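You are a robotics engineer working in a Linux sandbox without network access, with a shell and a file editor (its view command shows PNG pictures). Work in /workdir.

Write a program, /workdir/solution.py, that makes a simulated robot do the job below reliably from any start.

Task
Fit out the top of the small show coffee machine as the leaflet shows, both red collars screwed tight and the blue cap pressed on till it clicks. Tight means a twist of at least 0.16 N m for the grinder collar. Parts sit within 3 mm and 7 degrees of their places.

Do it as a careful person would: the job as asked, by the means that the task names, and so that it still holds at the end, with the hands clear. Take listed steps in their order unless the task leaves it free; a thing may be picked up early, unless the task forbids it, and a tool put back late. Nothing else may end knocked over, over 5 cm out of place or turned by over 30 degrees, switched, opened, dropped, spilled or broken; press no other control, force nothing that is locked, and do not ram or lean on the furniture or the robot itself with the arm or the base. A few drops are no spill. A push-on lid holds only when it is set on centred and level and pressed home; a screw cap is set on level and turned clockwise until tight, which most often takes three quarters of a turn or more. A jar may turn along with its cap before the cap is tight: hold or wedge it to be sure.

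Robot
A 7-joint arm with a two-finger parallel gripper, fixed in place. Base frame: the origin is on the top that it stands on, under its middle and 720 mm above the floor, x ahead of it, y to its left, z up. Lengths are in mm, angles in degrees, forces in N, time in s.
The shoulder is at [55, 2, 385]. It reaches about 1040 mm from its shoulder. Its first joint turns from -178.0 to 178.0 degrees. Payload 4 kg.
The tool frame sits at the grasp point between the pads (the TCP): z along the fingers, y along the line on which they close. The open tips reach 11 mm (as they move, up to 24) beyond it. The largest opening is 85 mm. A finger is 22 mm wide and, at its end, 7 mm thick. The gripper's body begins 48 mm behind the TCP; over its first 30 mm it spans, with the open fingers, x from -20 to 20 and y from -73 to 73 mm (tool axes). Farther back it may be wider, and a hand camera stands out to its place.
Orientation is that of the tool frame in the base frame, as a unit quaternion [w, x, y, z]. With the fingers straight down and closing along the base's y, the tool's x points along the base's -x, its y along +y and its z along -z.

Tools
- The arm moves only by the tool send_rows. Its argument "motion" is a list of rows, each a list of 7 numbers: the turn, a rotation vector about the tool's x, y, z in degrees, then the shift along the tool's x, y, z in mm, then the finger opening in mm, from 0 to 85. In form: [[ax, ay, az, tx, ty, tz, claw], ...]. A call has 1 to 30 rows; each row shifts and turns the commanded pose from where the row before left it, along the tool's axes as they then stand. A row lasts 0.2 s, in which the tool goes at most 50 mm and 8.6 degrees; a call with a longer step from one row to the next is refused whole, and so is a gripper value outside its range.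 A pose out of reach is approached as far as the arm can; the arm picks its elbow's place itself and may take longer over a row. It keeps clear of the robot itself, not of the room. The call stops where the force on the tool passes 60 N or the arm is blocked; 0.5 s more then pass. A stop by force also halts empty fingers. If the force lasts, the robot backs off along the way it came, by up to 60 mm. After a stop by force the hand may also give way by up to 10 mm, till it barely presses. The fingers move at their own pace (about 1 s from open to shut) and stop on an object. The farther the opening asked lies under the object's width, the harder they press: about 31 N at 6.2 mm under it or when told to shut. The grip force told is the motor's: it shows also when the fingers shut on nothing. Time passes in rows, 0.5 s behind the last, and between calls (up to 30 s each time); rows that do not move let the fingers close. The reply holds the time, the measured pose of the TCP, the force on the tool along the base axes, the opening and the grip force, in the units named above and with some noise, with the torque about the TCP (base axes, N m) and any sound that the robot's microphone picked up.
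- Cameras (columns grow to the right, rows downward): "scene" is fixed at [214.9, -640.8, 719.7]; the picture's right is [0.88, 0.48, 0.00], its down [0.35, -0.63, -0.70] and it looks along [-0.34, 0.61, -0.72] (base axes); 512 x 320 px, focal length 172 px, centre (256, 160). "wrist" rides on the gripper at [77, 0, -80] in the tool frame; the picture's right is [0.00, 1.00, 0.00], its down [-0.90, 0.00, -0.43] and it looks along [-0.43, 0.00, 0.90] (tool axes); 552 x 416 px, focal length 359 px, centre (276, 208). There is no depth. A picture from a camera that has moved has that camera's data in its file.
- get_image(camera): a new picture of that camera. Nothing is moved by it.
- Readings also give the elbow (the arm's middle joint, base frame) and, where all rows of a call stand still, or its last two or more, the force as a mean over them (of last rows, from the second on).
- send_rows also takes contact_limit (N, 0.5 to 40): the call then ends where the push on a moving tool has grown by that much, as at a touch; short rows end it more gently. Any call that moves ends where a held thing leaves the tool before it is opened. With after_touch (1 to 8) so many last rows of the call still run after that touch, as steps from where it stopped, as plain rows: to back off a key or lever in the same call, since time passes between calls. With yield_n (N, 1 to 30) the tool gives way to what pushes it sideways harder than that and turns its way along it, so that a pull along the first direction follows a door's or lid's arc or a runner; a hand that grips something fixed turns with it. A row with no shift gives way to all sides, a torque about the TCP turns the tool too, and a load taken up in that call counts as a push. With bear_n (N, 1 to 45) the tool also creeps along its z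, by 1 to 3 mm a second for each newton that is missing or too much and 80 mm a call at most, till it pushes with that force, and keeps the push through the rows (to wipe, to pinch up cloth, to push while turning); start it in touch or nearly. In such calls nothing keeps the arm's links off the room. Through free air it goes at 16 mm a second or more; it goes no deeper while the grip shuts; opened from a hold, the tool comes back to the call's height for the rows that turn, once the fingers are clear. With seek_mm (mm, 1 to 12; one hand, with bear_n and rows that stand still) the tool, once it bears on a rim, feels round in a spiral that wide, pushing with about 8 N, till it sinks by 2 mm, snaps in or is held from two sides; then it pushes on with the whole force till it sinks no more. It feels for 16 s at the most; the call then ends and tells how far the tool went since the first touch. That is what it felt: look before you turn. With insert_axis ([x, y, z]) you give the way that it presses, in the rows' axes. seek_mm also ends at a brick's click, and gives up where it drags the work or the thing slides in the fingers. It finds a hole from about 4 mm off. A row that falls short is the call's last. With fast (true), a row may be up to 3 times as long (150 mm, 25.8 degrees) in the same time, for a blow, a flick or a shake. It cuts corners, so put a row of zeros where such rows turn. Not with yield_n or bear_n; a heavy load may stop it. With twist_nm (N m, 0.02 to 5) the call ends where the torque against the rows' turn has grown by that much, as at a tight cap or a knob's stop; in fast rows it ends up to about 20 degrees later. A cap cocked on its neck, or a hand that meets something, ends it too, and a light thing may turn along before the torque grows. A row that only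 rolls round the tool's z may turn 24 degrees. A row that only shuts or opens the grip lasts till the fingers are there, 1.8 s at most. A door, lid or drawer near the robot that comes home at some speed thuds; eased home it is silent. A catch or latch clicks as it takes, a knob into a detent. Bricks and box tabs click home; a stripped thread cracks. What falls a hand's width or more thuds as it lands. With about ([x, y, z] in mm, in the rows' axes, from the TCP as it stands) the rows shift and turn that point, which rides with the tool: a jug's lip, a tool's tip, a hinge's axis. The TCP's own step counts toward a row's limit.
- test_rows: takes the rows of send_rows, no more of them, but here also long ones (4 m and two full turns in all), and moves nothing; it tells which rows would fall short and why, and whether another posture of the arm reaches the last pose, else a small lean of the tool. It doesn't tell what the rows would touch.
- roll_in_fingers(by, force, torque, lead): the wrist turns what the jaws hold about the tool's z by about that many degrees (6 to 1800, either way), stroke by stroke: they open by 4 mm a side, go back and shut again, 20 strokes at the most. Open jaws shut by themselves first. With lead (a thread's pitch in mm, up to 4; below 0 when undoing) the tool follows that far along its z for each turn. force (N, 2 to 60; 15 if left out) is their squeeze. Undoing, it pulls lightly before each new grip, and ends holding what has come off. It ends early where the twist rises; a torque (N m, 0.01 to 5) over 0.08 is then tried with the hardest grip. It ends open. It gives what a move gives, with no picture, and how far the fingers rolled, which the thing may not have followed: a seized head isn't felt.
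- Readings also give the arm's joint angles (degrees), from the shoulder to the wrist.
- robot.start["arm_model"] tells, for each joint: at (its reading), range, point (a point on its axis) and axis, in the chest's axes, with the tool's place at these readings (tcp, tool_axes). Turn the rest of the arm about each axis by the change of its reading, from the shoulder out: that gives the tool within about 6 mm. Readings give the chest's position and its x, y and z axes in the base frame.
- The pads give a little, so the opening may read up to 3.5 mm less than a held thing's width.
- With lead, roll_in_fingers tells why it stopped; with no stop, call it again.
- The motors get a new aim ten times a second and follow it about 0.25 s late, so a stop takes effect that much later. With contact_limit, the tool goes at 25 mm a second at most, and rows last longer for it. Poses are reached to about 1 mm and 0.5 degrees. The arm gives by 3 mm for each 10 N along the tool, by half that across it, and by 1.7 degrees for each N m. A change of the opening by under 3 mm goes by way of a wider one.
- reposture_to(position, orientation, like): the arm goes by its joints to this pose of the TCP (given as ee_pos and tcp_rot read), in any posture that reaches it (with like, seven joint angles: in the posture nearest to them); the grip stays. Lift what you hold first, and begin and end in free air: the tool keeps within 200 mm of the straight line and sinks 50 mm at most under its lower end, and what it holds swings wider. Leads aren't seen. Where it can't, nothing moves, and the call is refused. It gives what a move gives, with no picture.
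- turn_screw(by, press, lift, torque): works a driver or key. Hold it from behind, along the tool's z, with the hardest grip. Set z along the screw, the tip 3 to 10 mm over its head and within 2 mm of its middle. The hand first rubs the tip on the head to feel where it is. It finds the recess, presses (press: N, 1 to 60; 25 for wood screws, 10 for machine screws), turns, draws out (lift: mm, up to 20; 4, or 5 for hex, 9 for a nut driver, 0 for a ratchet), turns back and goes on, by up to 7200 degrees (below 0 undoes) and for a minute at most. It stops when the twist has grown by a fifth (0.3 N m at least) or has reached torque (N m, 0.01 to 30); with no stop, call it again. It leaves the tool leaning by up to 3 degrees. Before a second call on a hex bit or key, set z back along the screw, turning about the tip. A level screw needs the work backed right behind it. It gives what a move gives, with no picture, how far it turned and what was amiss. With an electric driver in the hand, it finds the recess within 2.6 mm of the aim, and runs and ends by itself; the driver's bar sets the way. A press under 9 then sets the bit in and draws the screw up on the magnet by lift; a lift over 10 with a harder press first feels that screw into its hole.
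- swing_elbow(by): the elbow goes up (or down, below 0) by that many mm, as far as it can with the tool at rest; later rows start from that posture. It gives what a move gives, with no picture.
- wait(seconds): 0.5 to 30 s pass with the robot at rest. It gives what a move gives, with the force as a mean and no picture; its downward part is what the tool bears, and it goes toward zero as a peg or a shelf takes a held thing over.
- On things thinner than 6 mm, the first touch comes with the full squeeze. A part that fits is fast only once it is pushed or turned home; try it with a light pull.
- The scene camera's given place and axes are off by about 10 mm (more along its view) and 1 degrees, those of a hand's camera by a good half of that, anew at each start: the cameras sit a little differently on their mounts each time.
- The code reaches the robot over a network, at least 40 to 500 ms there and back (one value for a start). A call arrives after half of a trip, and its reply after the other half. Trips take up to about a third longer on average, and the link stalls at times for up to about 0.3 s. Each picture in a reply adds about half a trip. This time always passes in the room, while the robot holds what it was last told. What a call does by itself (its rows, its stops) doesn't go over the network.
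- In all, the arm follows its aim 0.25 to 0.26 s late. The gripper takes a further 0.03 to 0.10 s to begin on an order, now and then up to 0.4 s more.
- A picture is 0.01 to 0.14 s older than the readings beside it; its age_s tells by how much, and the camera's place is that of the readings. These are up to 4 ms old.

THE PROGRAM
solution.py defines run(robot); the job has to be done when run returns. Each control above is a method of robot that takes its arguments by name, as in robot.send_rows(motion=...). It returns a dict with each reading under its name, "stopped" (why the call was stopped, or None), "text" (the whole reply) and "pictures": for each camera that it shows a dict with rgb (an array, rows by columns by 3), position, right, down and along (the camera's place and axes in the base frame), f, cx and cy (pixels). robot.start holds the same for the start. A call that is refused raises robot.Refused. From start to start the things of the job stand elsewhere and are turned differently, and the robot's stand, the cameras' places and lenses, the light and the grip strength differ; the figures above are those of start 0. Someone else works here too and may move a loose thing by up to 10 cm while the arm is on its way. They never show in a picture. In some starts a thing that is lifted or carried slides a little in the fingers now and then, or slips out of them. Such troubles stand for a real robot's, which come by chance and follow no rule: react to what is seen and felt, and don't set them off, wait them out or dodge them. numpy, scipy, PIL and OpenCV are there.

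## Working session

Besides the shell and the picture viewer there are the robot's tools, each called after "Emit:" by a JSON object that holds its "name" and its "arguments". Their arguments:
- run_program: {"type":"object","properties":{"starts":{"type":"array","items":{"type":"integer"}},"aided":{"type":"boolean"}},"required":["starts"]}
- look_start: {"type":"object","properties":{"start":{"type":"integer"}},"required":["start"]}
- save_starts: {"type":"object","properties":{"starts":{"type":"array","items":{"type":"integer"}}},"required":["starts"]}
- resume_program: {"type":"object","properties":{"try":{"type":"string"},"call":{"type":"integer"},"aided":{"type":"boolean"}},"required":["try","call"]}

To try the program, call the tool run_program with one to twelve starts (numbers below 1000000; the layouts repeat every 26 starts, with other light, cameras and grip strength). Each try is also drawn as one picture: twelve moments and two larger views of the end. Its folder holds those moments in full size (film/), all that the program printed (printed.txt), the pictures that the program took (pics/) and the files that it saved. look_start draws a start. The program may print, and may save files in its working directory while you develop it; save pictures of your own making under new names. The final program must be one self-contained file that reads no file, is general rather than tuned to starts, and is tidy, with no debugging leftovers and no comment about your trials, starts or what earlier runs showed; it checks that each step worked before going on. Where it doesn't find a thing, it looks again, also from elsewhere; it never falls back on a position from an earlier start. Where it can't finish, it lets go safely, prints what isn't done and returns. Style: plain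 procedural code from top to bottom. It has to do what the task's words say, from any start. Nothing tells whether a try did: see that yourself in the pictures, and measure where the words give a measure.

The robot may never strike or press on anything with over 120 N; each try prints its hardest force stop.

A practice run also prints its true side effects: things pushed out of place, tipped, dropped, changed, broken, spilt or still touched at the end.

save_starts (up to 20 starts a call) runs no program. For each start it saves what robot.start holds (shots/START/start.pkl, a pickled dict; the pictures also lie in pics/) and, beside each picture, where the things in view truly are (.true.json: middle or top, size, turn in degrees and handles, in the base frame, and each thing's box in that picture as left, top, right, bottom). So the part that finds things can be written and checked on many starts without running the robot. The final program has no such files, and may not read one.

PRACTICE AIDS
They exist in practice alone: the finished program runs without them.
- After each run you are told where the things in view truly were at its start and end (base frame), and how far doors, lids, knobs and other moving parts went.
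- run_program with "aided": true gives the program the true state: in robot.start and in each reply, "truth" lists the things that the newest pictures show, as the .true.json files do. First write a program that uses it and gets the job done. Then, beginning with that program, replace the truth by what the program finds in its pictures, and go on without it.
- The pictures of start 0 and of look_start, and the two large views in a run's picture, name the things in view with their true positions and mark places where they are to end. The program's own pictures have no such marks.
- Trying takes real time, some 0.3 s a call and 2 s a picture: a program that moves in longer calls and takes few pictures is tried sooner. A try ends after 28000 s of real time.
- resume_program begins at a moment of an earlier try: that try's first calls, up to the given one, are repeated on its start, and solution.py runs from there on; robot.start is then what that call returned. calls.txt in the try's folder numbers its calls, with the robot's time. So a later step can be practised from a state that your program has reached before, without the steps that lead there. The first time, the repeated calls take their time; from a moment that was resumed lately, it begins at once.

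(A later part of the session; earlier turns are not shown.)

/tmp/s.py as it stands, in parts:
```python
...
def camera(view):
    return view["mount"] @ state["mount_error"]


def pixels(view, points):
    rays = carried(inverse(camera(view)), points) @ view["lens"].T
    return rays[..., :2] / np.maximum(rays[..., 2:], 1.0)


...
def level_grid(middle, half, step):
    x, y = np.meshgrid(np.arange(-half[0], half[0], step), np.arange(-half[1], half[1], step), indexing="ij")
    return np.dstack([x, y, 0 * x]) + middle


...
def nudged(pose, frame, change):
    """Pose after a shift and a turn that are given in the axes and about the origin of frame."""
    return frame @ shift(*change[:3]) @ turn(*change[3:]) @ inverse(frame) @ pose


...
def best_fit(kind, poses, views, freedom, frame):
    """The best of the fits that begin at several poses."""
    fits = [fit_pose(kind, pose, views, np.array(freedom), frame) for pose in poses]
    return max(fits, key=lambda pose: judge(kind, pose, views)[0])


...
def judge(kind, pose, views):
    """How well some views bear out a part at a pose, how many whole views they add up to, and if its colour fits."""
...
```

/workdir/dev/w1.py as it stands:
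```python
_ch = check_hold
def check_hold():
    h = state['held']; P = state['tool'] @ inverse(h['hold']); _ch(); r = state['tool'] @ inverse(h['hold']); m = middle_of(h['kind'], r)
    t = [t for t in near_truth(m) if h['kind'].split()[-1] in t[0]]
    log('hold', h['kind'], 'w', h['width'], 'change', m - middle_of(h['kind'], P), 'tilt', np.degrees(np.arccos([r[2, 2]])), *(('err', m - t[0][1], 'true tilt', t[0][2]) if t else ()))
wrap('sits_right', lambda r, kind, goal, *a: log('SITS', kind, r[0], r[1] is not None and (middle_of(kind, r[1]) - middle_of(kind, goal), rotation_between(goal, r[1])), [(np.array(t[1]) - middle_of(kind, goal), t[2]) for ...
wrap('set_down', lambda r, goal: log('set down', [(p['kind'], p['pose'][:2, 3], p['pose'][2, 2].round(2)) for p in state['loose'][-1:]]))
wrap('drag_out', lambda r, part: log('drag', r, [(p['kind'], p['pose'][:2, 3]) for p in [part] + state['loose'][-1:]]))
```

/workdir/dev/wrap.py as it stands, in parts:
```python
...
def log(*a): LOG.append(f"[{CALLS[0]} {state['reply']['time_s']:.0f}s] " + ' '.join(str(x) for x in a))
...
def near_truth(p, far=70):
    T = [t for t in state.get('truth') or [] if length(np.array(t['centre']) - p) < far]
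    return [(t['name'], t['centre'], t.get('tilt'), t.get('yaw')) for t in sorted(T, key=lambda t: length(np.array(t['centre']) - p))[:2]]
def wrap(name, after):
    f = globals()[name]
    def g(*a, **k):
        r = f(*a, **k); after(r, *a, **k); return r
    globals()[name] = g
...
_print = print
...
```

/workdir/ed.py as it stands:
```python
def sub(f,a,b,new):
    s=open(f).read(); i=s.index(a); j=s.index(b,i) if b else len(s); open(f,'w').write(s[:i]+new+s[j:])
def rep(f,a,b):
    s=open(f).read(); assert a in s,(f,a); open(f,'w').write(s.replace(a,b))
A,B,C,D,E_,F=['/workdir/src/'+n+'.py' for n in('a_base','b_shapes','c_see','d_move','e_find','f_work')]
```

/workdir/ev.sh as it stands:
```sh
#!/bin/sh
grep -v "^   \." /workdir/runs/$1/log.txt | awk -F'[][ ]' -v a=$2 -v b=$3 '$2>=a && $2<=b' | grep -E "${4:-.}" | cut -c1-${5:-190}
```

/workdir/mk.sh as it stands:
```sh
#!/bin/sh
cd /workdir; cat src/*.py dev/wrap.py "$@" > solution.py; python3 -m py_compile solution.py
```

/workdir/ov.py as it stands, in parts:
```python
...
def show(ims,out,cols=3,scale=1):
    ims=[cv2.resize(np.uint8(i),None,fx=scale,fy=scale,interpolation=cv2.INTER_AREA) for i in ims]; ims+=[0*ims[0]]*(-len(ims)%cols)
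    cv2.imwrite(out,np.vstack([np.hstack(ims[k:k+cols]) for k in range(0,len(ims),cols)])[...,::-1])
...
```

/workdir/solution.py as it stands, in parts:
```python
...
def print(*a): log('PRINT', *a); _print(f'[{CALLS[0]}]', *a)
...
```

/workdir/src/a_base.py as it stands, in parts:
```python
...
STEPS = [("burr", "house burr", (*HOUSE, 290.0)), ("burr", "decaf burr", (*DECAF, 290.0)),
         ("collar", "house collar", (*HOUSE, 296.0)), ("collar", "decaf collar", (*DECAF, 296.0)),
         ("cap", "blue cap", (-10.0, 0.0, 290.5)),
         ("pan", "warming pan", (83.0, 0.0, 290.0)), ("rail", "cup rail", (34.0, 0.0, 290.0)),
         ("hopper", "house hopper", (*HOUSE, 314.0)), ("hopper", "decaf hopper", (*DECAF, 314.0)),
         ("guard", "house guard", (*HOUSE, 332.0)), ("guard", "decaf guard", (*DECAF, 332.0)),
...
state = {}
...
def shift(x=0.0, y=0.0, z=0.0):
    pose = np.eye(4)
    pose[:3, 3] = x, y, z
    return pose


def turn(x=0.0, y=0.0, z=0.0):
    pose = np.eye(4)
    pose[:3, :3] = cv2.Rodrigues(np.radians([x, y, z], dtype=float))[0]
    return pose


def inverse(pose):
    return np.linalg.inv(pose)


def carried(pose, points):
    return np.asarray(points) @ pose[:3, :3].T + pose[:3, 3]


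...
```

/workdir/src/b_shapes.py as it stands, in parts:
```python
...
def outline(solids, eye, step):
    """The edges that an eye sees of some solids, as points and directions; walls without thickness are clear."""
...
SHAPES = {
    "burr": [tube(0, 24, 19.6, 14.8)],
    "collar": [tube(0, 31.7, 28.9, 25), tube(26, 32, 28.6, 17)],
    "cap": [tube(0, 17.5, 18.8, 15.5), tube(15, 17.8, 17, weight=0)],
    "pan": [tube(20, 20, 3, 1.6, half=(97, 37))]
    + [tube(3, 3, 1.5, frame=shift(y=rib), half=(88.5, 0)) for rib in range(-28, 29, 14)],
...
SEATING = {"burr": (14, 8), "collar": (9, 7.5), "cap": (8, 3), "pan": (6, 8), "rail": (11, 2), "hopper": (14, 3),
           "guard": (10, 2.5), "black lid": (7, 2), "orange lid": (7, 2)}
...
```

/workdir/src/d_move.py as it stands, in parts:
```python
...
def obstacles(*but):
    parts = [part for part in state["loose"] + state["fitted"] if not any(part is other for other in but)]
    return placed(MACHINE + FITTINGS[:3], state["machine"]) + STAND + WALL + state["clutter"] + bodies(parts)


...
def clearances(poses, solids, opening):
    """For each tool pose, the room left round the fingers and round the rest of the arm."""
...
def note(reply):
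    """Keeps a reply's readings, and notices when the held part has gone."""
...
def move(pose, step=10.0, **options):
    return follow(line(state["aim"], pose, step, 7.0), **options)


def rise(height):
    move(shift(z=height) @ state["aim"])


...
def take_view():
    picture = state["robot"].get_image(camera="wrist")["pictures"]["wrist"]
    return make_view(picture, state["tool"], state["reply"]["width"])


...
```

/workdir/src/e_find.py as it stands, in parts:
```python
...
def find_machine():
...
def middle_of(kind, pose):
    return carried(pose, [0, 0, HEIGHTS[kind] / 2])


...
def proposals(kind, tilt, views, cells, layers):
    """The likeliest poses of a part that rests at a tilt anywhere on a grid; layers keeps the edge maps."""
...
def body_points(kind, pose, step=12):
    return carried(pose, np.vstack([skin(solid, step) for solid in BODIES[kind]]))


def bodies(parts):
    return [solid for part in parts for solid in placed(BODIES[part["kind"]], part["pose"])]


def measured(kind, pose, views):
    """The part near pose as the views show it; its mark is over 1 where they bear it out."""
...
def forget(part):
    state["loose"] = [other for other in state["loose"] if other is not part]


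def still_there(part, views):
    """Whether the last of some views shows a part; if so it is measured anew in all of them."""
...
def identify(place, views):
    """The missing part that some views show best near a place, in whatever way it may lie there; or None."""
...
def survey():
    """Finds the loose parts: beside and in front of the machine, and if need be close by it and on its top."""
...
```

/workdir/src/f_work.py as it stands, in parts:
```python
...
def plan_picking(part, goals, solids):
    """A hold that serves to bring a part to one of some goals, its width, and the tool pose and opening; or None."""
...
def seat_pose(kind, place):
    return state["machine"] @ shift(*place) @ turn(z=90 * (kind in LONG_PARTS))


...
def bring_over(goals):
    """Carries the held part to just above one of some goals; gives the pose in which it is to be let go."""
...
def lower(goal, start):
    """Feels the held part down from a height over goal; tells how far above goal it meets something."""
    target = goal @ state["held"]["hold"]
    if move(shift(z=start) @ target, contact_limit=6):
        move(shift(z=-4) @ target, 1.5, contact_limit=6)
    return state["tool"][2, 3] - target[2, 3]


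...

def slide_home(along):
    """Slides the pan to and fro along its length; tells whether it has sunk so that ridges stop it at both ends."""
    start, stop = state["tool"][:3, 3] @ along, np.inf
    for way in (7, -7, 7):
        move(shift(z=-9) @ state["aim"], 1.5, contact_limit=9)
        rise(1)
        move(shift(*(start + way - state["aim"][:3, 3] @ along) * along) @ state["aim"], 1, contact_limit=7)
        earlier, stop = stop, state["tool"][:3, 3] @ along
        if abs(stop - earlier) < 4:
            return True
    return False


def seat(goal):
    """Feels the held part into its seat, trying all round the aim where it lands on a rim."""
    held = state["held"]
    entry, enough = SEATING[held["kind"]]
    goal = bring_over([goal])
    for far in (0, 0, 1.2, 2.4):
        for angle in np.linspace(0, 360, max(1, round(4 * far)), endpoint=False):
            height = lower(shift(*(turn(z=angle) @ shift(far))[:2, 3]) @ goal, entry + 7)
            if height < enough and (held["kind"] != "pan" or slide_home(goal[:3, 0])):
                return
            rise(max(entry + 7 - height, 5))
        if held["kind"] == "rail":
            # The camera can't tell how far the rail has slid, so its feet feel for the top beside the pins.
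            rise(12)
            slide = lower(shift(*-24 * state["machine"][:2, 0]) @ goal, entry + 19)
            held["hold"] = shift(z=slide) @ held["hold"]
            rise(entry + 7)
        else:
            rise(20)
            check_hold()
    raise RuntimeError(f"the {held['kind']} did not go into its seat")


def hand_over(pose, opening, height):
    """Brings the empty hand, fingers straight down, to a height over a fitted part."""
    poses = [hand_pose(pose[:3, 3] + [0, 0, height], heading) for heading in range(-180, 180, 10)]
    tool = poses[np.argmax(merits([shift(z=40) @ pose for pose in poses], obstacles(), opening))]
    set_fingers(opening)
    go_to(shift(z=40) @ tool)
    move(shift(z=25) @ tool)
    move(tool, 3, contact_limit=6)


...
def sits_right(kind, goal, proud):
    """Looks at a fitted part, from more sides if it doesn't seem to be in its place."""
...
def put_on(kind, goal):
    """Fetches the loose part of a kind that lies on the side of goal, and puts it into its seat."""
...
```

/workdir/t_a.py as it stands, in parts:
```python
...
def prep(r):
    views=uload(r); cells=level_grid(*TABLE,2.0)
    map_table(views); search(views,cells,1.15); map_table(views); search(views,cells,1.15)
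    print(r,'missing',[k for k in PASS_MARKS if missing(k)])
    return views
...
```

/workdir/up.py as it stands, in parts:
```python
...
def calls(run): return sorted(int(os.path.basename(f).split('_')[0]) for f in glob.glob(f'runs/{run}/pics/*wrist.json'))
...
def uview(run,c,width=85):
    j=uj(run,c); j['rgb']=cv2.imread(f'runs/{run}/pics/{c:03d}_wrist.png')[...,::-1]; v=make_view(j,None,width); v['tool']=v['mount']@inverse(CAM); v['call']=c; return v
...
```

View /workdir/pics/a.png

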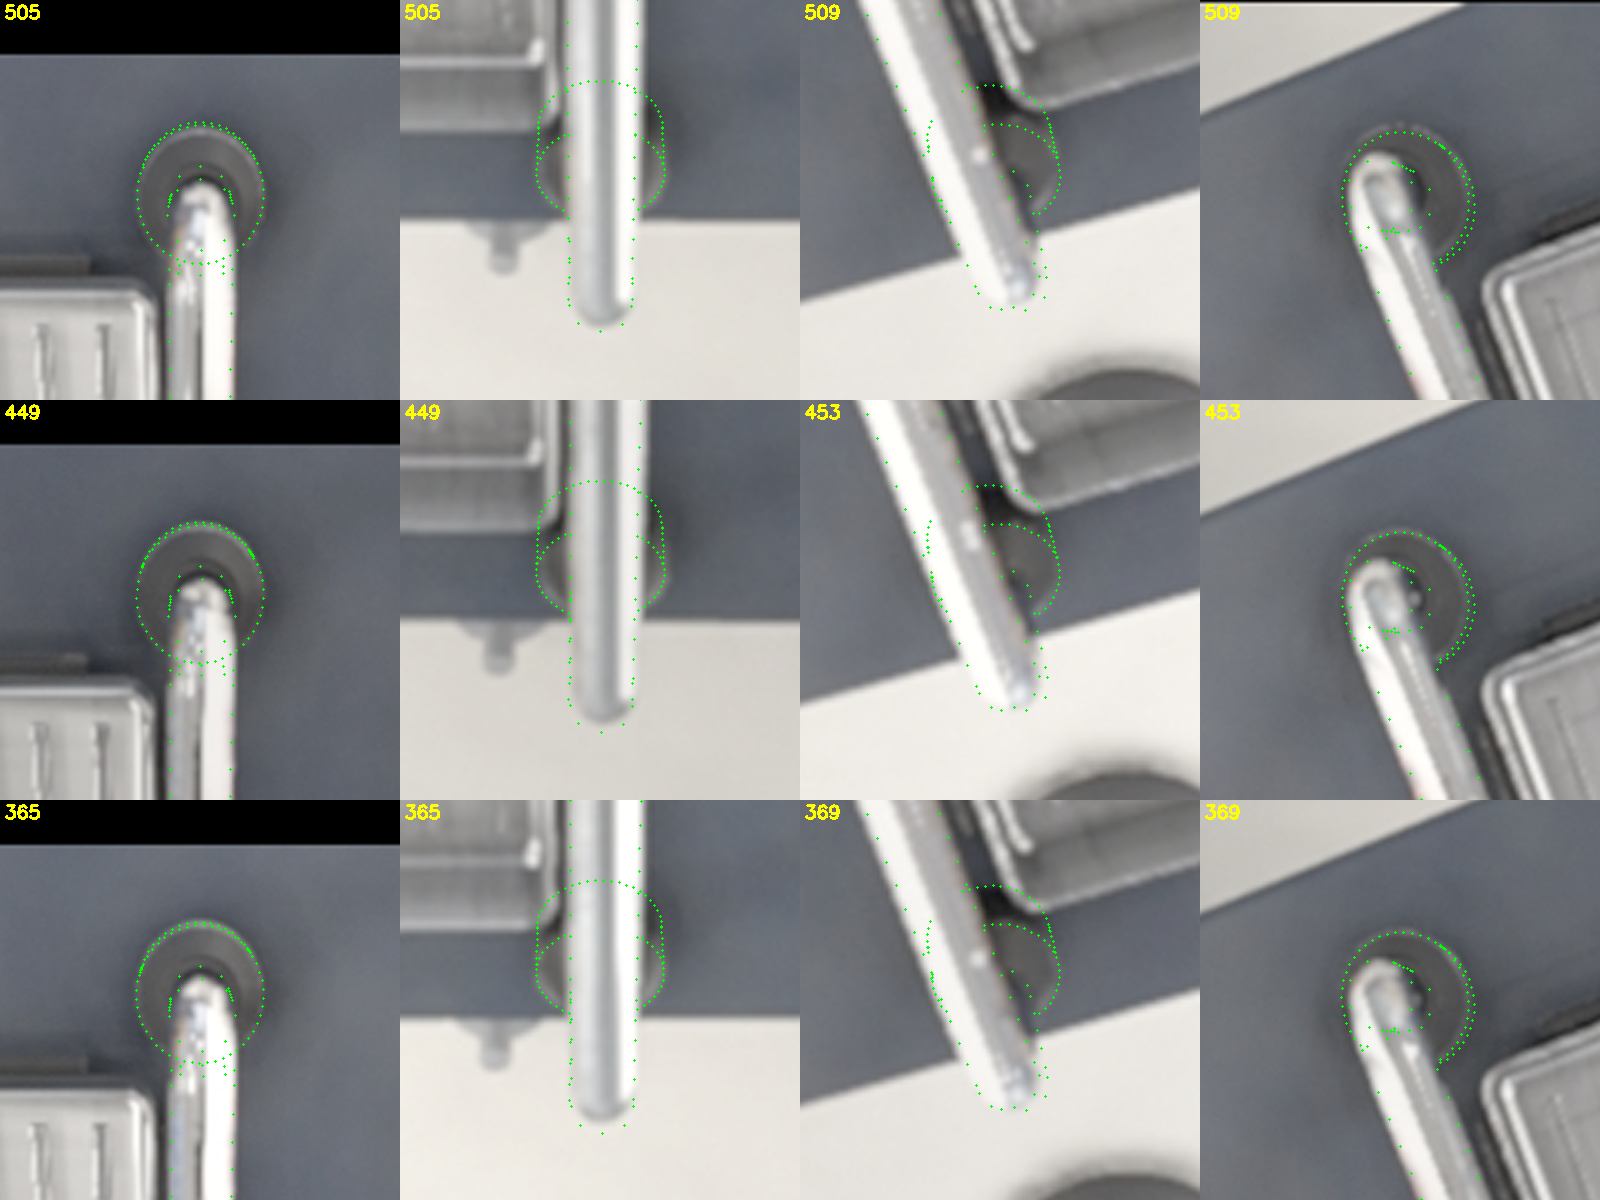

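```bash
cd /workdir && export OMP_NUM_THREADS=1 OPENBLAS_NUM_THREADS=1 && python3 - <<'EOF'
from ed import *
sub(F,'def slide_home','def hand_over','''def slide_home(along):
    """Slides the pan to and fro along its length; tells whether it has sunk so that ridges stop it at both ends."""
    start, stop = state["tool"][:3, 3] @ along, np.inf
    for way in (8, -8, 8):
        rise(1)
        move(shift(*(start + way - state["aim"][:3, 3] @ along) * along) @ state["aim"], 1, contact_limit=7)
        earlier, stop = stop, state["tool"][:3, 3] @ along
        move(shift(z=-9) @ state["aim"], 1.5, contact_limit=9)
        if abs(stop - earlier) < 4:
            return True
    return False


def seat(goal):
    """Feels the held part into its seat, trying all round the aim where it lands on a rim."""
    held, kind = state["held"], state["held"]["kind"]
    entry, enough = SEATING[kind]
    goal = bring_over([goal])
    for far in (0, 0, 1.2, 2.4):
        for angle in np.linspace(0, 360, np.clip(round(4 * far), 1, 2 if kind == "pan" else 10), endpoint=False):
            height = lower(shift(*(turn(z=angle) @ shift(far))[:2, 3]) @ goal, entry + 7)
            if height < enough and (kind != "pan" or slide_home(goal[:3, 0])):
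                return
            rise(max(entry + 7 - height, 5))
        if kind == "rail":
            # The camera can't tell how far the rail has slid, so its feet feel for the top beside the pins.
            rise(12)
            slide = lower(shift(*-24 * state["machine"][:2, 0]) @ goal, entry + 19)
            held["hold"] = shift(z=slide) @ held["hold"]
            rise(entry + 7)
        else:
            rise(20)
            check_hold()
    raise RuntimeError(f"the {kind} did not go into its seat")


''')
EOF
cat > dev/x9.py <<'EOF'

def pan_truth():
    take_view(); g=seat_pose('rail',STEPS[6][2]); m=middle_of('rail',g)
    return [(t[1],t[2],t[3]) for t in near_truth(m,60) if 'rail' in t[0]]
wrap('lower',lambda r,*a: log('lower',round(r,1),state['reply']['wrist_torque'][0],state['held']['hold'][0,3].round(),pan_truth()))
def _run(robot):
    state.clear()
    state.update(robot=robot, claw=85, sounds="", mount_error=np.eye(4), held=None, loose=[], fitted=[], clutter=[])
    note(robot.start); find_machine(); survey()
    g=seat_pose('rail',STEPS[6][2])
    for dx,yaw in((0,0),(1.5,.75),(1.5,-.75),(-2.5,1.2)):
        t=state['reply']['time_s']
        try: put_on('rail',shift(dx)@g@turn(z=yaw)); ok=True
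        except RuntimeError as e: _print(e); return
        _print(dx,yaw,ok,round(state['reply']['time_s']-t),pan_truth(),sits_right('rail',g,0)[0])
        state['loose'].append(dict(kind='rail',pose=g))
EOF
./mk.sh dev/w1.py dev/x9.py
```

```text
(no output)
```

Emit:
{"name": "run_program", "arguments": {"starts": [1014,1018,1021], "aided": true}}

```text
start 1014: the program ran to its end; ended at 358 s after 213 calls; force stops 0; side effects: none; picture: runs/043_start1014/film.png
truly, at the start (base frame, mm): cup warming pan middle [479.0, -293.0, 10.0], turned 97.0 degrees; cup rail middle [480.0, 398.0, 29.0], turned 89.0 degrees; ring burr middle [383.0, -156.0, 12.0], turned 101.0 degrees; empty bean hopper middle [252.0, -196.0, 43.0], turned 77.0 degrees; finger guard middle [249.0, -319.0, 28.0], turned -158.0 degrees; house lid middle [300.0, -492.0, 15.0], turned -81.0 degrees; empty bean hopper middle [181.0, 410.0, 43.0], turned 159.0 degrees; finger guard middle [316.0, 381.0, 28.0], turned 139.0 degrees; decaf lid middle [322.0, 636.0, 15.0], turned -93.0 degrees; tablet chute cap middle [431.0, -456.0, 10.0], turned 115.0 degrees; grinder collar middle [344.0, -318.0, 16.0], turned 100.0 degrees
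truly, at the end (base frame, mm): cup warming pan middle [479.0, -293.0, 10.0], turned 97.0 degrees; cup rail middle [361.0, 50.0, 319.0], turned 90.0 degrees; ring burr middle [383.0, -156.0, 12.0], turned 101.0 degrees; empty bean hopper middle [252.0, -196.0, 43.0], turned 77.0 degrees; finger guard middle [249.0, -319.0, 28.0], turned -158.0 degrees; house lid middle [300.0, -492.0, 15.0], turned -81.0 degrees; empty bean hopper middle [181.0, 410.0, 43.0], turned 159.0 degrees; decaf lid middle [322.0, 636.0, 15.0], turned -93.0 degrees; tablet chute cap middle [431.0, -456.0, 10.0], turned 115.0 degrees; grinder collar middle [344.0, -318.0, 16.0], turned 100.0 degrees
0 0 True 64 [([361.0, 50.0, 319.0], 0, 90.0)] True
1.5 0.75 True 66 [([361.0, 50.0, 319.0], 0, 90.0)] True
1.5 -0.75 True 49 [([361.0, 50.0, 319.0], 0, 90.0)] True
-2.5 1.2 True 63 [([361.0, 50.0, 319.0], 0, 90.0)] True

start 1018: the program ran to its end; ended at 470 s after 294 calls; force stops 0; side effects: top rail is still touched; picture: runs/043_start1018/film.png
truly, at the start (base frame, mm): cup warming pan middle [492.0, -200.0, 10.0], turned 92.0 degrees; cup rail middle [485.0, 391.0, 29.0], turned 103.0 degrees; house lid middle [318.0, -428.0, 15.0], turned 89.0 degrees; ring burr middle [341.0, 312.0, 12.0], turned 151.0 degrees; empty bean hopper middle [180.0, 320.0, 43.0], turned 0.0 degrees; finger guard middle [417.0, 634.0, 28.0], turned 155.0 degrees; decaf lid middle [191.0, 453.0, 15.0], turned 91.0 degrees; tablet chute cap middle [455.0, -428.0, 10.0], turned -31.0 degrees; grinder collar middle [324.0, 520.0, 16.0], turned 82.0 degrees
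truly, at the end (base frame, mm): cup warming pan middle [492.0, -200.0, 10.0], turned 92.0 degrees; cup rail middle [336.0, 102.0, 338.0], turned 92.0 degrees; house lid middle [318.0, -428.0, 15.0], turned 89.0 degrees; ring burr middle [341.0, 312.0, 12.0], turned 151.0 degrees; empty bean hopper middle [180.0, 320.0, 43.0], turned 0.0 degrees; finger guard middle [417.0, 634.0, 28.0], turned 155.0 degrees; decaf lid middle [191.0, 453.0, 15.0], turned 91.0 degrees; tablet chute cap middle [455.0, -428.0, 10.0], turned -31.0 degrees; grinder collar middle [324.0, 520.0, 16.0], turned 82.0 degrees
0 0 True 52 [([361.0, 101.0, 319.0], 0, 90.0)] True
1.5 0.75 True 64 [([361.0, 100.0, 319.0], 0, 90.0)] True
1.5 -0.75 True 46 [([361.0, 100.0, 319.0], 0, 90.0)] True
the rail did not go into its seat

start 1021: the program ran to its end; ended at 474 s after 277 calls; force stops 0; side effects: none; picture: runs/043_start1021/film.png
truly, at the start (base frame, mm): cup warming pan middle [478.0, -202.0, 10.0], turned -77.0 degrees; ring burr middle [373.0, -413.0, 12.0], turned -160.0 degrees; empty bean hopper middle [273.0, -253.0, 43.0], turned 78.0 degrees; finger guard middle [255.0, -134.0, 28.0], turned -53.0 degrees; house lid middle [258.0, -439.0, 15.0], turned -18.0 degrees; empty bean hopper middle [150.0, 316.0, 43.0], turned 80.0 degrees; decaf lid middle [106.0, 560.0, 15.0], turned -15.0 degrees; tablet chute cap middle [382.0, -493.0, 10.0], turned -87.0 degrees; grinder collar middle [500.0, -449.0, 16.0], turned 64.0 degrees
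truly, at the end (base frame, mm): cup warming pan middle [478.0, -202.0, 10.0], turned -77.0 degrees; cup rail middle [361.0, 50.0, 319.0], turned -90.0 degrees; ring burr middle [373.0, -413.0, 12.0], turned -160.0 degrees; empty bean hopper middle [273.0, -253.0, 43.0], turned 78.0 degrees; finger guard middle [255.0, -134.0, 28.0], turned -53.0 degrees; house lid middle [258.0, -439.0, 15.0], turned -18.0 degrees; empty bean hopper middle [150.0, 316.0, 43.0], turned 80.0 degrees; finger guard middle [337.0, 485.0, 28.0], turned -114.0 degrees; decaf lid middle [106.0, 560.0, 15.0], turned -15.0 degrees; tablet chute cap middle [382.0, -493.0, 10.0], turned -87.0 degrees; grinder collar middle [500.0, -449.0, 16.0], turned 64.0 degrees
0 0 True 69 [([361.0, 50.0, 319.0], 0, -90.0)] True
1.5 0.75 True 112 [([361.0, 51.0, 319.0], 0, -90.0)] True
1.5 -0.75 True 130 [([361.0, 50.0, 319.0], 0, -90.0)] True
-2.5 1.2 True 37 [([361.0, 50.0, 319.0], 0, -90.0)] True
```

```bash
cd /workdir && for s in 1014 1018 1021; do echo == $s; ./ev.sh 043_start$s 0 999 "lower " 85 | sed 's/\[[0-9]* [0-9]*s\] lower//; s/\.0\b//g; s/[][(),]//g' | paste - - - - | cut -c1-190 | head -20; done
```

```text
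== 1014
 0.1 0 0 362 50 319 0 90	 9.3 0.01 0 363 50 329 1 91	 -0.4 0.05 0 339 51 319 0 91	 3.9 0.06 0 362 51 323 2 90
 -0.1 0.05 0 339 49 319 0 91	 4 0.04 0 363 50 323 4 90	 0.2 0 0 362 50 320 3 90	 7 -0.06 -0 362 50 327 2 89
 -0.3 -0.04 -0 340 49 319 0 89	 0 -0.1 -0 362 50 319 2 90	 8.3 0 -1 359 50 328 2 91	 -0.8 0.02 -1 336 50 319 0 91
 9.8 0.09 -1 359 51 329 1 91	 -0.1 -0.07 -1 335 49 319 0 91	 -0.2 0.01 -1 360 50 319 1 90	
== 1018
 0.3 0.02 -0 362 101 319 1 90	 9.9 -0.08 -0 362 99 329 1 91	 -0.3 0.1 -0 339 98 319 0 91	 10.3 0.05 -0 362 98 329 1 91
 0 0 -0 336 98 319 0 91	 10.6 0.06 -0 363 98 330 2 91	 0 -0.01 -0 362 100 320 2 90	 10.2 0.03 -1 363 101 329 0 89
 -0.1 -0.03 -1 341 100 319 0 89	 0 0.07 -1 361 100 319 1 90	 8 -0.04 -0 358 100 327 2 92	 -0.3 -0.03 -0 335 99 319 0 92
 10.2 -0.03 -0 358 101 329 1 92	 0 -0.19 -0 335 101 319 0 91	 9.6 0.08 -0 361 101 329 1 91	 8.2 -0.13 -0 360 101 327 1 90
 6.6 -0.19 -0 358 100 326 2 91	 6.5 -0.02 -0 358 100 326 2 92	 6.8 -0.06 -0 359 100 326 3 92	 -0.4 -0.12 -0 333 101 319 0 91
 10 0.02 -0 359 101 329 1 91	 10.1 -0.05 -0 362 101 329 0 91	 10.7 0.02 -0 360 103 330 0 91	 10.5 0.06 -0 358 103 330 1 92
 10.5 0.03 -0 357 102 330 1 92	 10 0.1 -0 356 101 329 0 92	 6.8 -0.07 -0 358 100 326 2 92	 5.3 0.01 -0 358 99 325 3 91
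 5.3 -0.06 -0 359 99 325 3 91	 5.3 -0.02 -0 359 99 325 4 92	 -0.6 -0.02 -0 334 102 319 0 92	
== 1021
 0.2 -0.21 0 362 50 319 1 -90	 9.4 0.04 -0 363 50 328 2 -89	 -0 -0.14 -0 339 49 319 1 -89	 4.3 0.06 -0 362 50 324 3 -90
 -0.1 0.01 -0 339 49 319 1 -89	 9.7 0.09 -0 363 49 329 1 -89	 9.2 0.05 -0 364 50 329 3 -89	 8.9 0.22 -0 362 49 328 2 -89
 9.1 0.02 -0 361 48 329 2 -90	 9.3 -0.01 -0 363 48 329 2 -90	 0 0 -0 339 48 319 2 -90	 9.3 -0.01 -0 365 49 329 3 -89
 8.3 0.04 -0 365 50 329 4 -89	 0.2 0 -0 363 51 320 4 -90	 10 0.02 -0 364 48 329 1 -91	 -0.4 0.02 -0 340 49 319 0 -91
 9.9 0.03 -0 364 49 329 1 -91	 0 0.01 -0 338 49 319 0 -91	 9.6 0.03 -0 364 49 329 1 -92	 5.6 -0.05 -0 363 49 325 3 -91
 5.3 -0.02 -0 363 49 325 3 -91	 5.5 -0.06 -0 363 49 325 3 -91	 12.3 -0.03 -0 363 47 332 2 -91	 -0.4 -0.22 -0 340 48 319 0 -91
 10.1 0 -0 365 48 329 1 -91	 9.9 0.02 -0 364 51 329 1 -91	 9.1 0.04 -0 364 50 329 2 -91	 5.4 0.03 -0 362 50 325 2 -90
 8.1 -0.14 -0 361 51 328 1 -90	 -0.3 -0.1 -0 361 50 319 1 -90	 0.1 -0.02 0 360 50 319 1 -90	
```

```bash
cd /workdir && export OMP_NUM_THREADS=1 OPENBLAS_NUM_THREADS=1 && cat src/*.py > solution.py && python3 -c "
from up import *
print([c for c in calls('041_start1013') if c>430]); print([c for c in calls('041_start1020') if 110<c<200])" && python3 up.py pics/a.png 10 0.34 041_start1013:470..860
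```

```text
[431, 435, 440, 442, 451, 456, 463, 468, 473, 481, 485, 491, 496, 502, 507, 510, 514, 517, 521, 526, 529, 535, 541, 544, 547, 553, 555, 560, 565, 568, 571, 574, 576, 578, 582, 584, 589, 597, 602, 610, 613, 615, 619, 621, 625, 629, 635, 641, 645, 651, 657, 662, 665, 669, 672, 676, 681, 685, 690, 696, 699, 702, 712, 717, 720, 723, 726, 728, 730, 734, 736, 741, 747, 752, 754, 766, 772, 777, 781, 783, 793, 800, 806, 808, 810, 819, 825, 832, 835, 837, 848, 854, 859, 866, 868, 876, 882, 885, 888]
[113, 117, 122, 124, 133, 140, 145, 148, 150, 157, 161, 163, 172, 177, 184, 198]
```

View /workdir/pics/a.png

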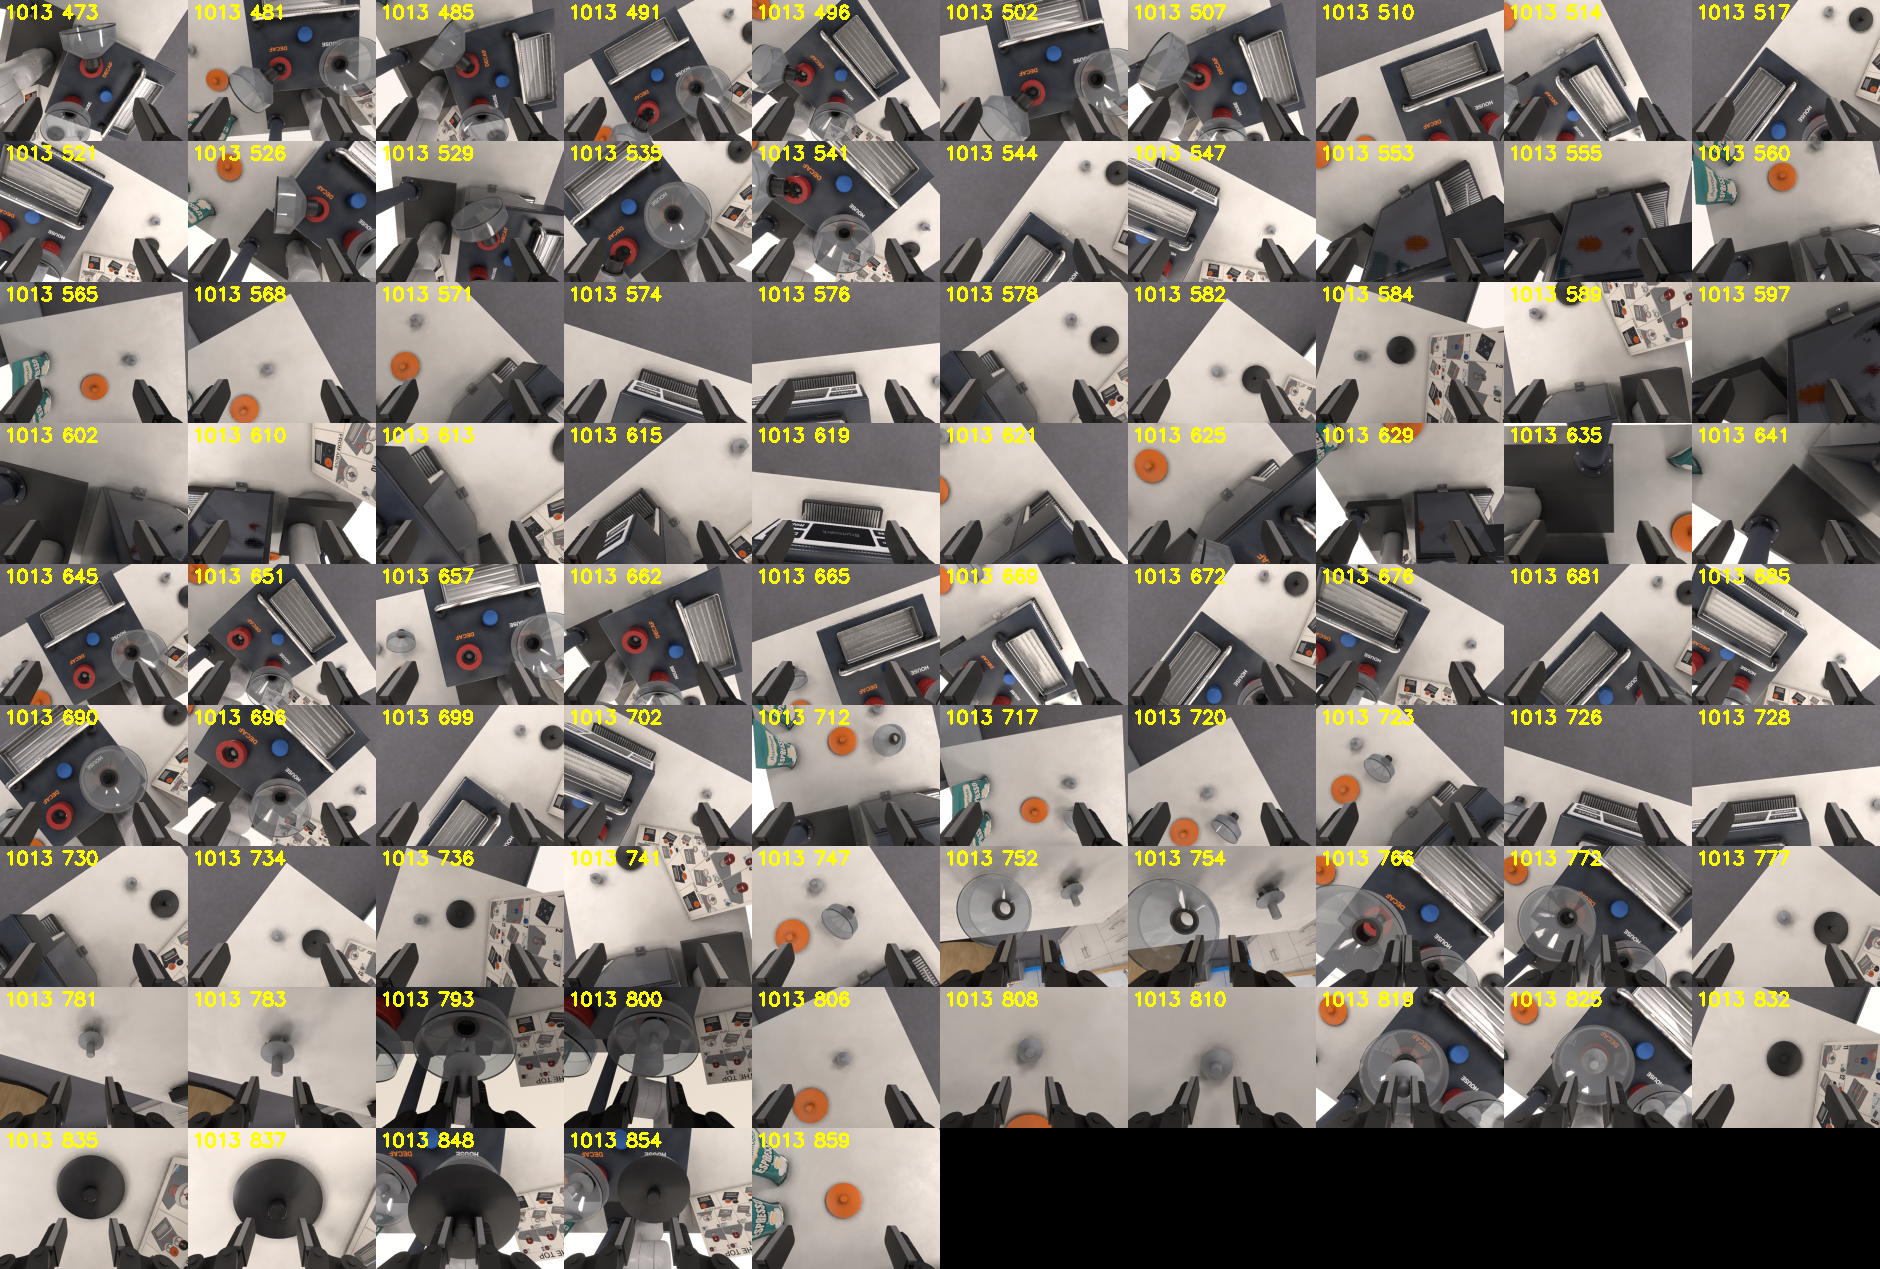

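```bash
cd /workdir && export OMP_NUM_THREADS=1 OPENBLAS_NUM_THREADS=1 && python3 up.py pics/a.png 6 0.56 041_start1013:385..485 && python3 up.py pics/b.png 4 0.6 041_start1020:140..163
```

```text
(no output)
```

View /workdir/pics/a.png

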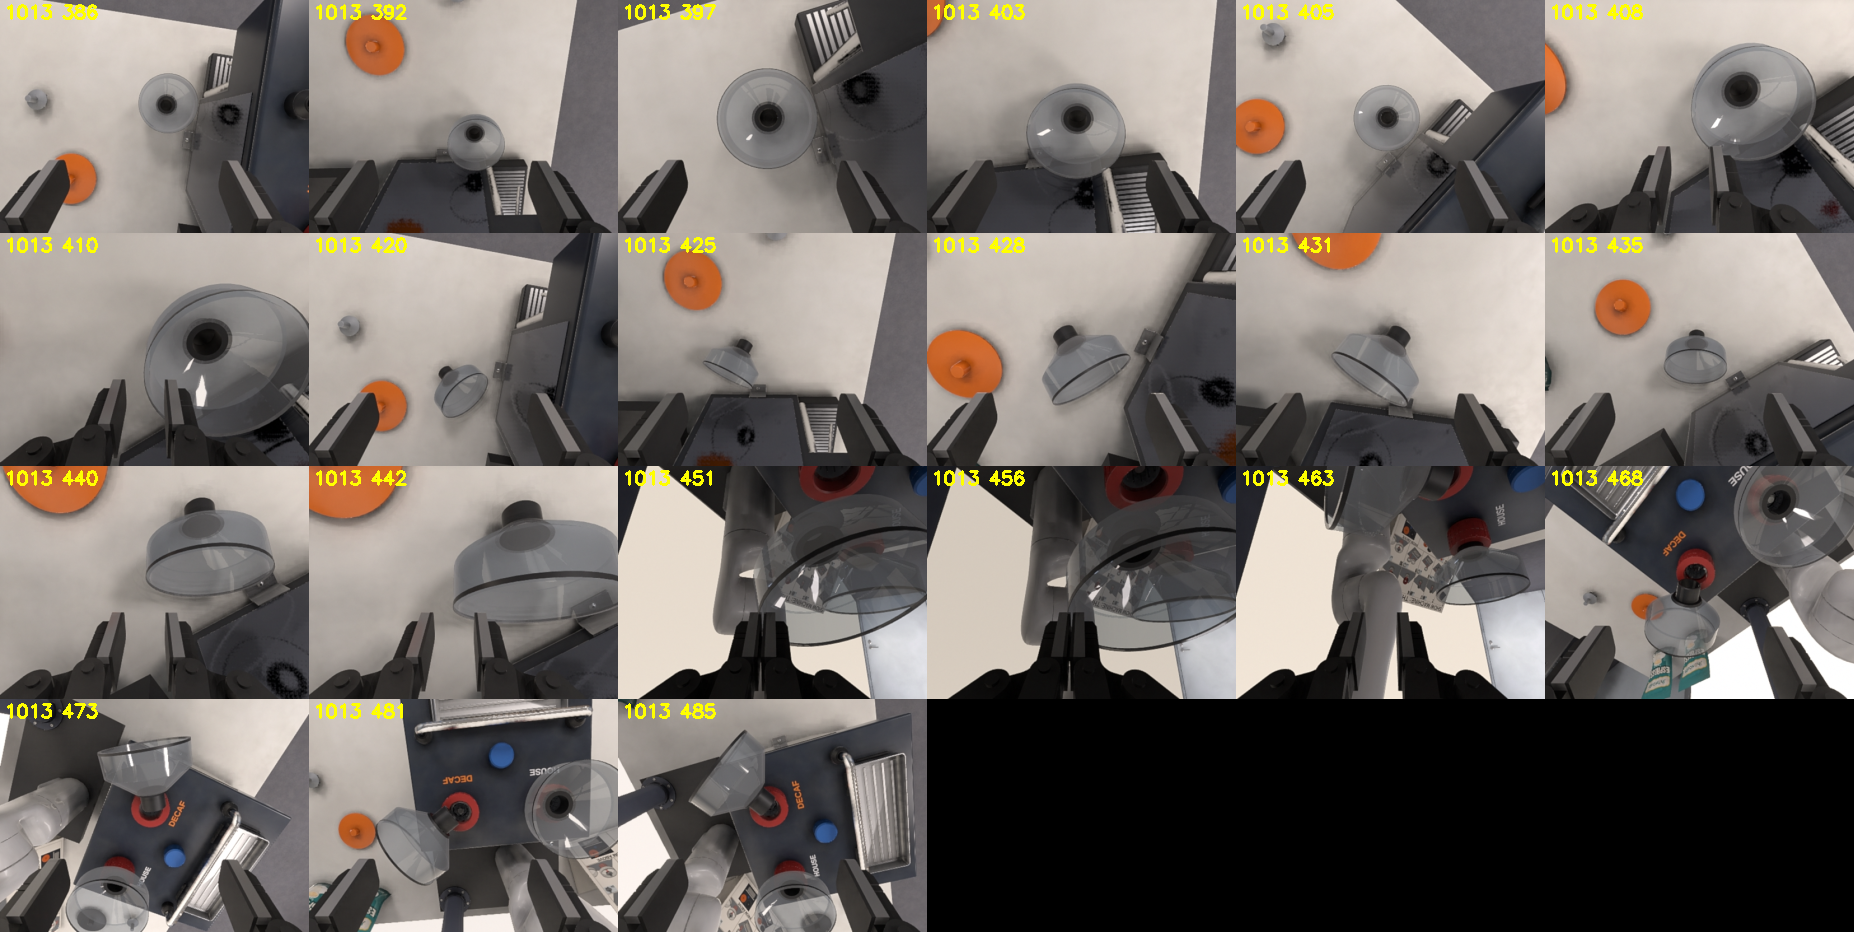

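View /workdir/pics/b.png

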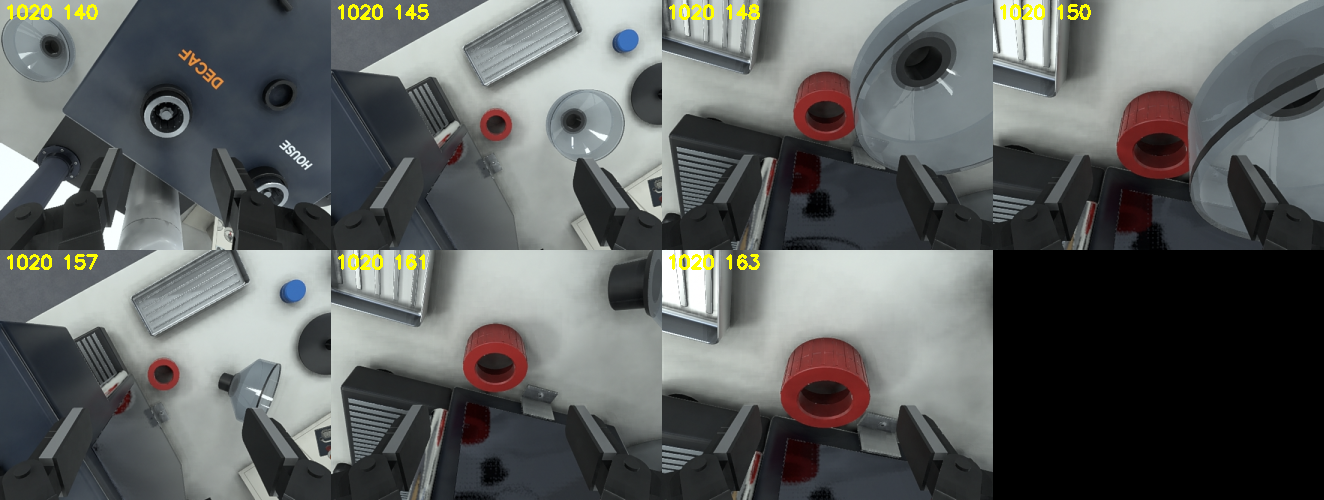

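```bash
cd /workdir && export OMP_NUM_THREADS=1 OPENBLAS_NUM_THREADS=1 && cat > t_k.py <<'EOF'
from t_a import *
r='041_start1020'; prep(r)
h=min((p for p in state['loose'] if p['kind']=='hopper'),key=lambda p:p['pose'][1,3]); print('survey',h['pose'][:3,3])
c=min((p for p in state['loose'] if p['kind']=='collar'),key=lambda p:p['pose'][1,3]); print('survey',c['pose'][:3,3])
ims=[]
for k in(145,148,150):
    v=uview(r,k,78); m=measured('hopper',h['pose'],[v]); print(k,m['pose'][:3,3],m['mark'],v['tool'][:3,2:].T.ravel(),np.ravel(clearances([v['tool']],bodies([h]),78)))
    im=v['rgb'].astype('uint8').copy()
    for q in pixels(v,body_points('hopper',h['pose'],8)): cv2.circle(im,tuple(np.int32(q)),1,(0,255,0),-1)
    ims.append(im)
for d in range(0,40,5): print(d,np.ravel(clearances([v['tool']@shift(z=d)],bodies([h]),78)))
forget(h)
for ks in((145,),(148,),(148,150)):
    V=[uview(r,k,78) for k in ks]
    P=[measured('hopper',p,V) for p in proposals('hopper',0,V,level_grid((300,-250,0),(150,150),2.),{})]; p=max(P,key=lambda p:p['mark']); print(ks,p['pose'][:3,3],p['mark'])
show(ims,'pics/a.png',3)
EOF
python3 t_k.py
```

```text
041_start1020 missing []
survey [ 297.73 -283.76    0.  ]
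survey [ 356.44 -153.96    0.  ]
145 [ 298.07 -283.94    0.  ] 1.6527474047198014 [   0.23   -0.12   -0.97  373.82 -162.57  312.09] [40. 35.]
148 [ 297.73 -283.76    0.  ] 0 [  -0.1     0.26   -0.96  363.72 -178.24  116.59] [31.98 35.  ]
150 [ 297.73 -283.76    0.  ] 0 [  -0.1     0.26   -0.96  361.23 -165.69   64.33] [28.37 11.38]
0 [28.37 11.38]
5 [29.53  9.06]
10 [30.69  8.93]
15 [31.86 10.19]
20 [33.03  8.85]
25 [34.21  9.16]
30 [35.39 10.34]
35 [36.62  8.73]
(145,) [ 298.07 -283.95    0.  ] 1.6650706669594424
(148,) [ 304.22 -224.39    0.  ] 1.59603789812917
(148, 150) [ 304.22 -224.37    0.  ] 1.0807507511875654
```

View /workdir/pics/a.png

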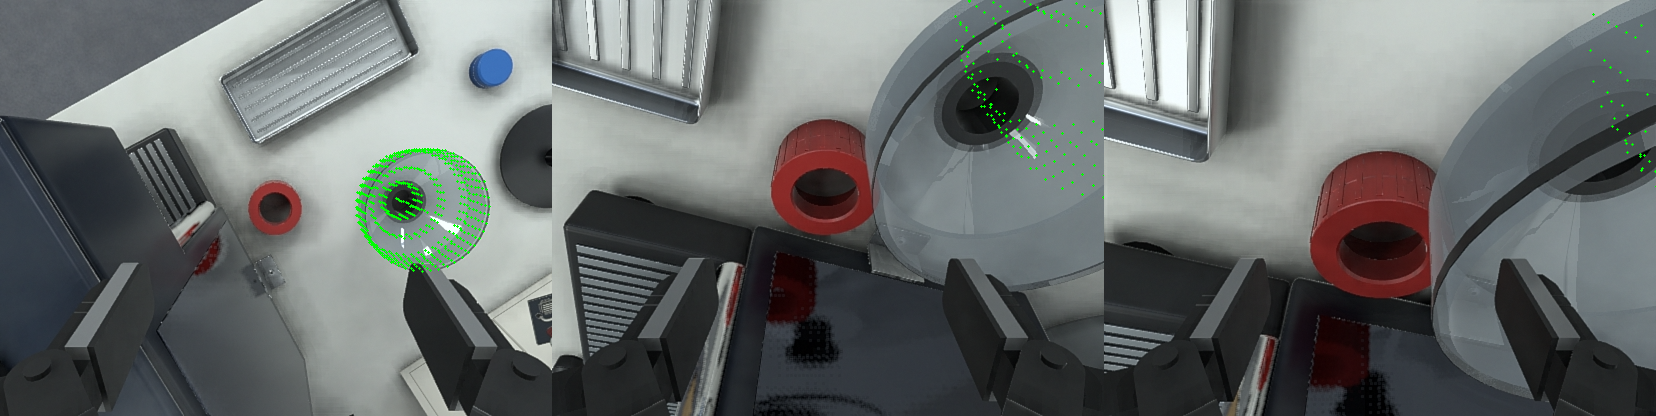

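```bash
cd /workdir && export OMP_NUM_THREADS=1 OPENBLAS_NUM_THREADS=1 && cat > t_k2.py <<'EOF'
from t_a import *
import ov
G=ov.__dict__
r='041_start1013'; prep(r)
goals=[seat_pose(k,p) for k,n,p in STEPS]
state['fitted']=[dict(kind=STEPS[i][0],pose=goals[i]) for i in range(8)]
state['loose']=[p for p in state['loose'] if p['kind'] in('guard','black lid','orange lid')]
p=identify(np.array([270,260,0.]),[uview(r,428),uview(r,431)]); print(p['kind'],middle_of('hopper',p['pose']),p['mark'])
still_there(p,[uview(r,435)]); pl=plan_picking(p,[goals[8]],obstacles(p)); hold=pl[0]; print(hold[:3,2:].T.ravel(),pl[2][:3,2:].T.ravel())
V=[uview(r,435),uview(r,440,24),uview(r,442,24)]; print((V[2]['tool']@shift(z=35))[:3,2:].T.ravel()); still_there(p,V); print(p['mark'],(inverse(p['pose'])@V[2]['tool']@shift(z=35))[:3,1:].T.ravel())
state['held']=dict(kind='hopper',hold=hold,width=4); ims=[]
for c in(451,456):
    v=uview(r,c,4); state['tool']=v['tool']; G['take_view']=lambda:v
    P0=v['tool']@inverse(state['held']['hold']); check_hold(); P=v['tool']@inverse(state['held']['hold'])
    print(c,(P0-goals[8])[:3,3],P0[:3,2],judge('hopper',P0,[v]),'->',(P-goals[8])[:3,3],P[:3,2],judge('hopper',P,[v]))
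    pads=v['tool']@shift(z=12)
    starts = [nudged(shift(z=-slide) @ P0, pads, (along, 0, 0, 0, pivot, 0)) for pivot in range(-60, 61, 6) for slide in (0, 7, 14) for along in (-5, 0, 5)]
    Q = best_fit('hopper', starts, [v], (4, 1, 5, 4, 8, 2), pads); print('   wide',(Q-goals[8])[:3,3],Q[:3,2],judge('hopper',Q,[v]))
    for X in(P,Q):
        im=np.uint8(255*(v['rgb']/255)**.6).copy()
        for q in pixels(v,carried(X,outline(SHAPES['hopper'],carried(inverse(X),camera(v)[:3,3]),4)[0])): cv2.circle(im,tuple(np.int32(q)),1,(0,255,0),-1)
        ims.append(im)
v=uview(r,463,18); T=shift(z=-50)@v['tool']@shift(z=25); print('release',(T@inverse(state['held']['hold'])-goals[8])[:3,3],(T@inverse(state['held']['hold']))[:3,2])
show(ims,'pics/a.png',2,1.3)
EOF
python3 t_k2.py; python3 - <<'EOF'
import glob,os
r='041_start1013'
P=sorted(int(os.path.basename(f).split('_')[0]) for f in glob.glob(f'runs/{r}/pics/*wrist.json'))[1:]
L=[l.split() for l in open(f'runs/{r}/calls.txt')]
Cc=dict(zip(P,[int(l[0]) for l in L if l[-1]=='get_image']))
print([(l[0],l[1],l[-1][:4]) for l in L if Cc[451]<=int(l[0])<=Cc[463]])
EOF
```

```text
041_start1013 missing []
[('406', '920.1', 'get_'), ('407', '927.5', 'send'), ('408', '929.8', 'send'), ('409', '930.5', 'send'), ('410', '931.7', 'send'), ('411', '931.8', 'get_'), ('412', '937.8', 'send'), ('413', '941.9', 'send'), ('414', '943.0', 'send'), ('415', '944.4', 'send'), ('416', '948.3', 'send'), ('417', '948.3', 'get_')]Traceback (most recent call last):
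  File "/workdir/t_k2.py", line 8, in <module>
    p=identify(np.array([270,260,0.]),[uview(r,428),uview(r,431)]); print(p['kind'],middle_of('hopper',p['pose']),p['mark'])
                                                                          ~^^^^^^^^
TypeError: 'NoneType' object is not subscriptable
```

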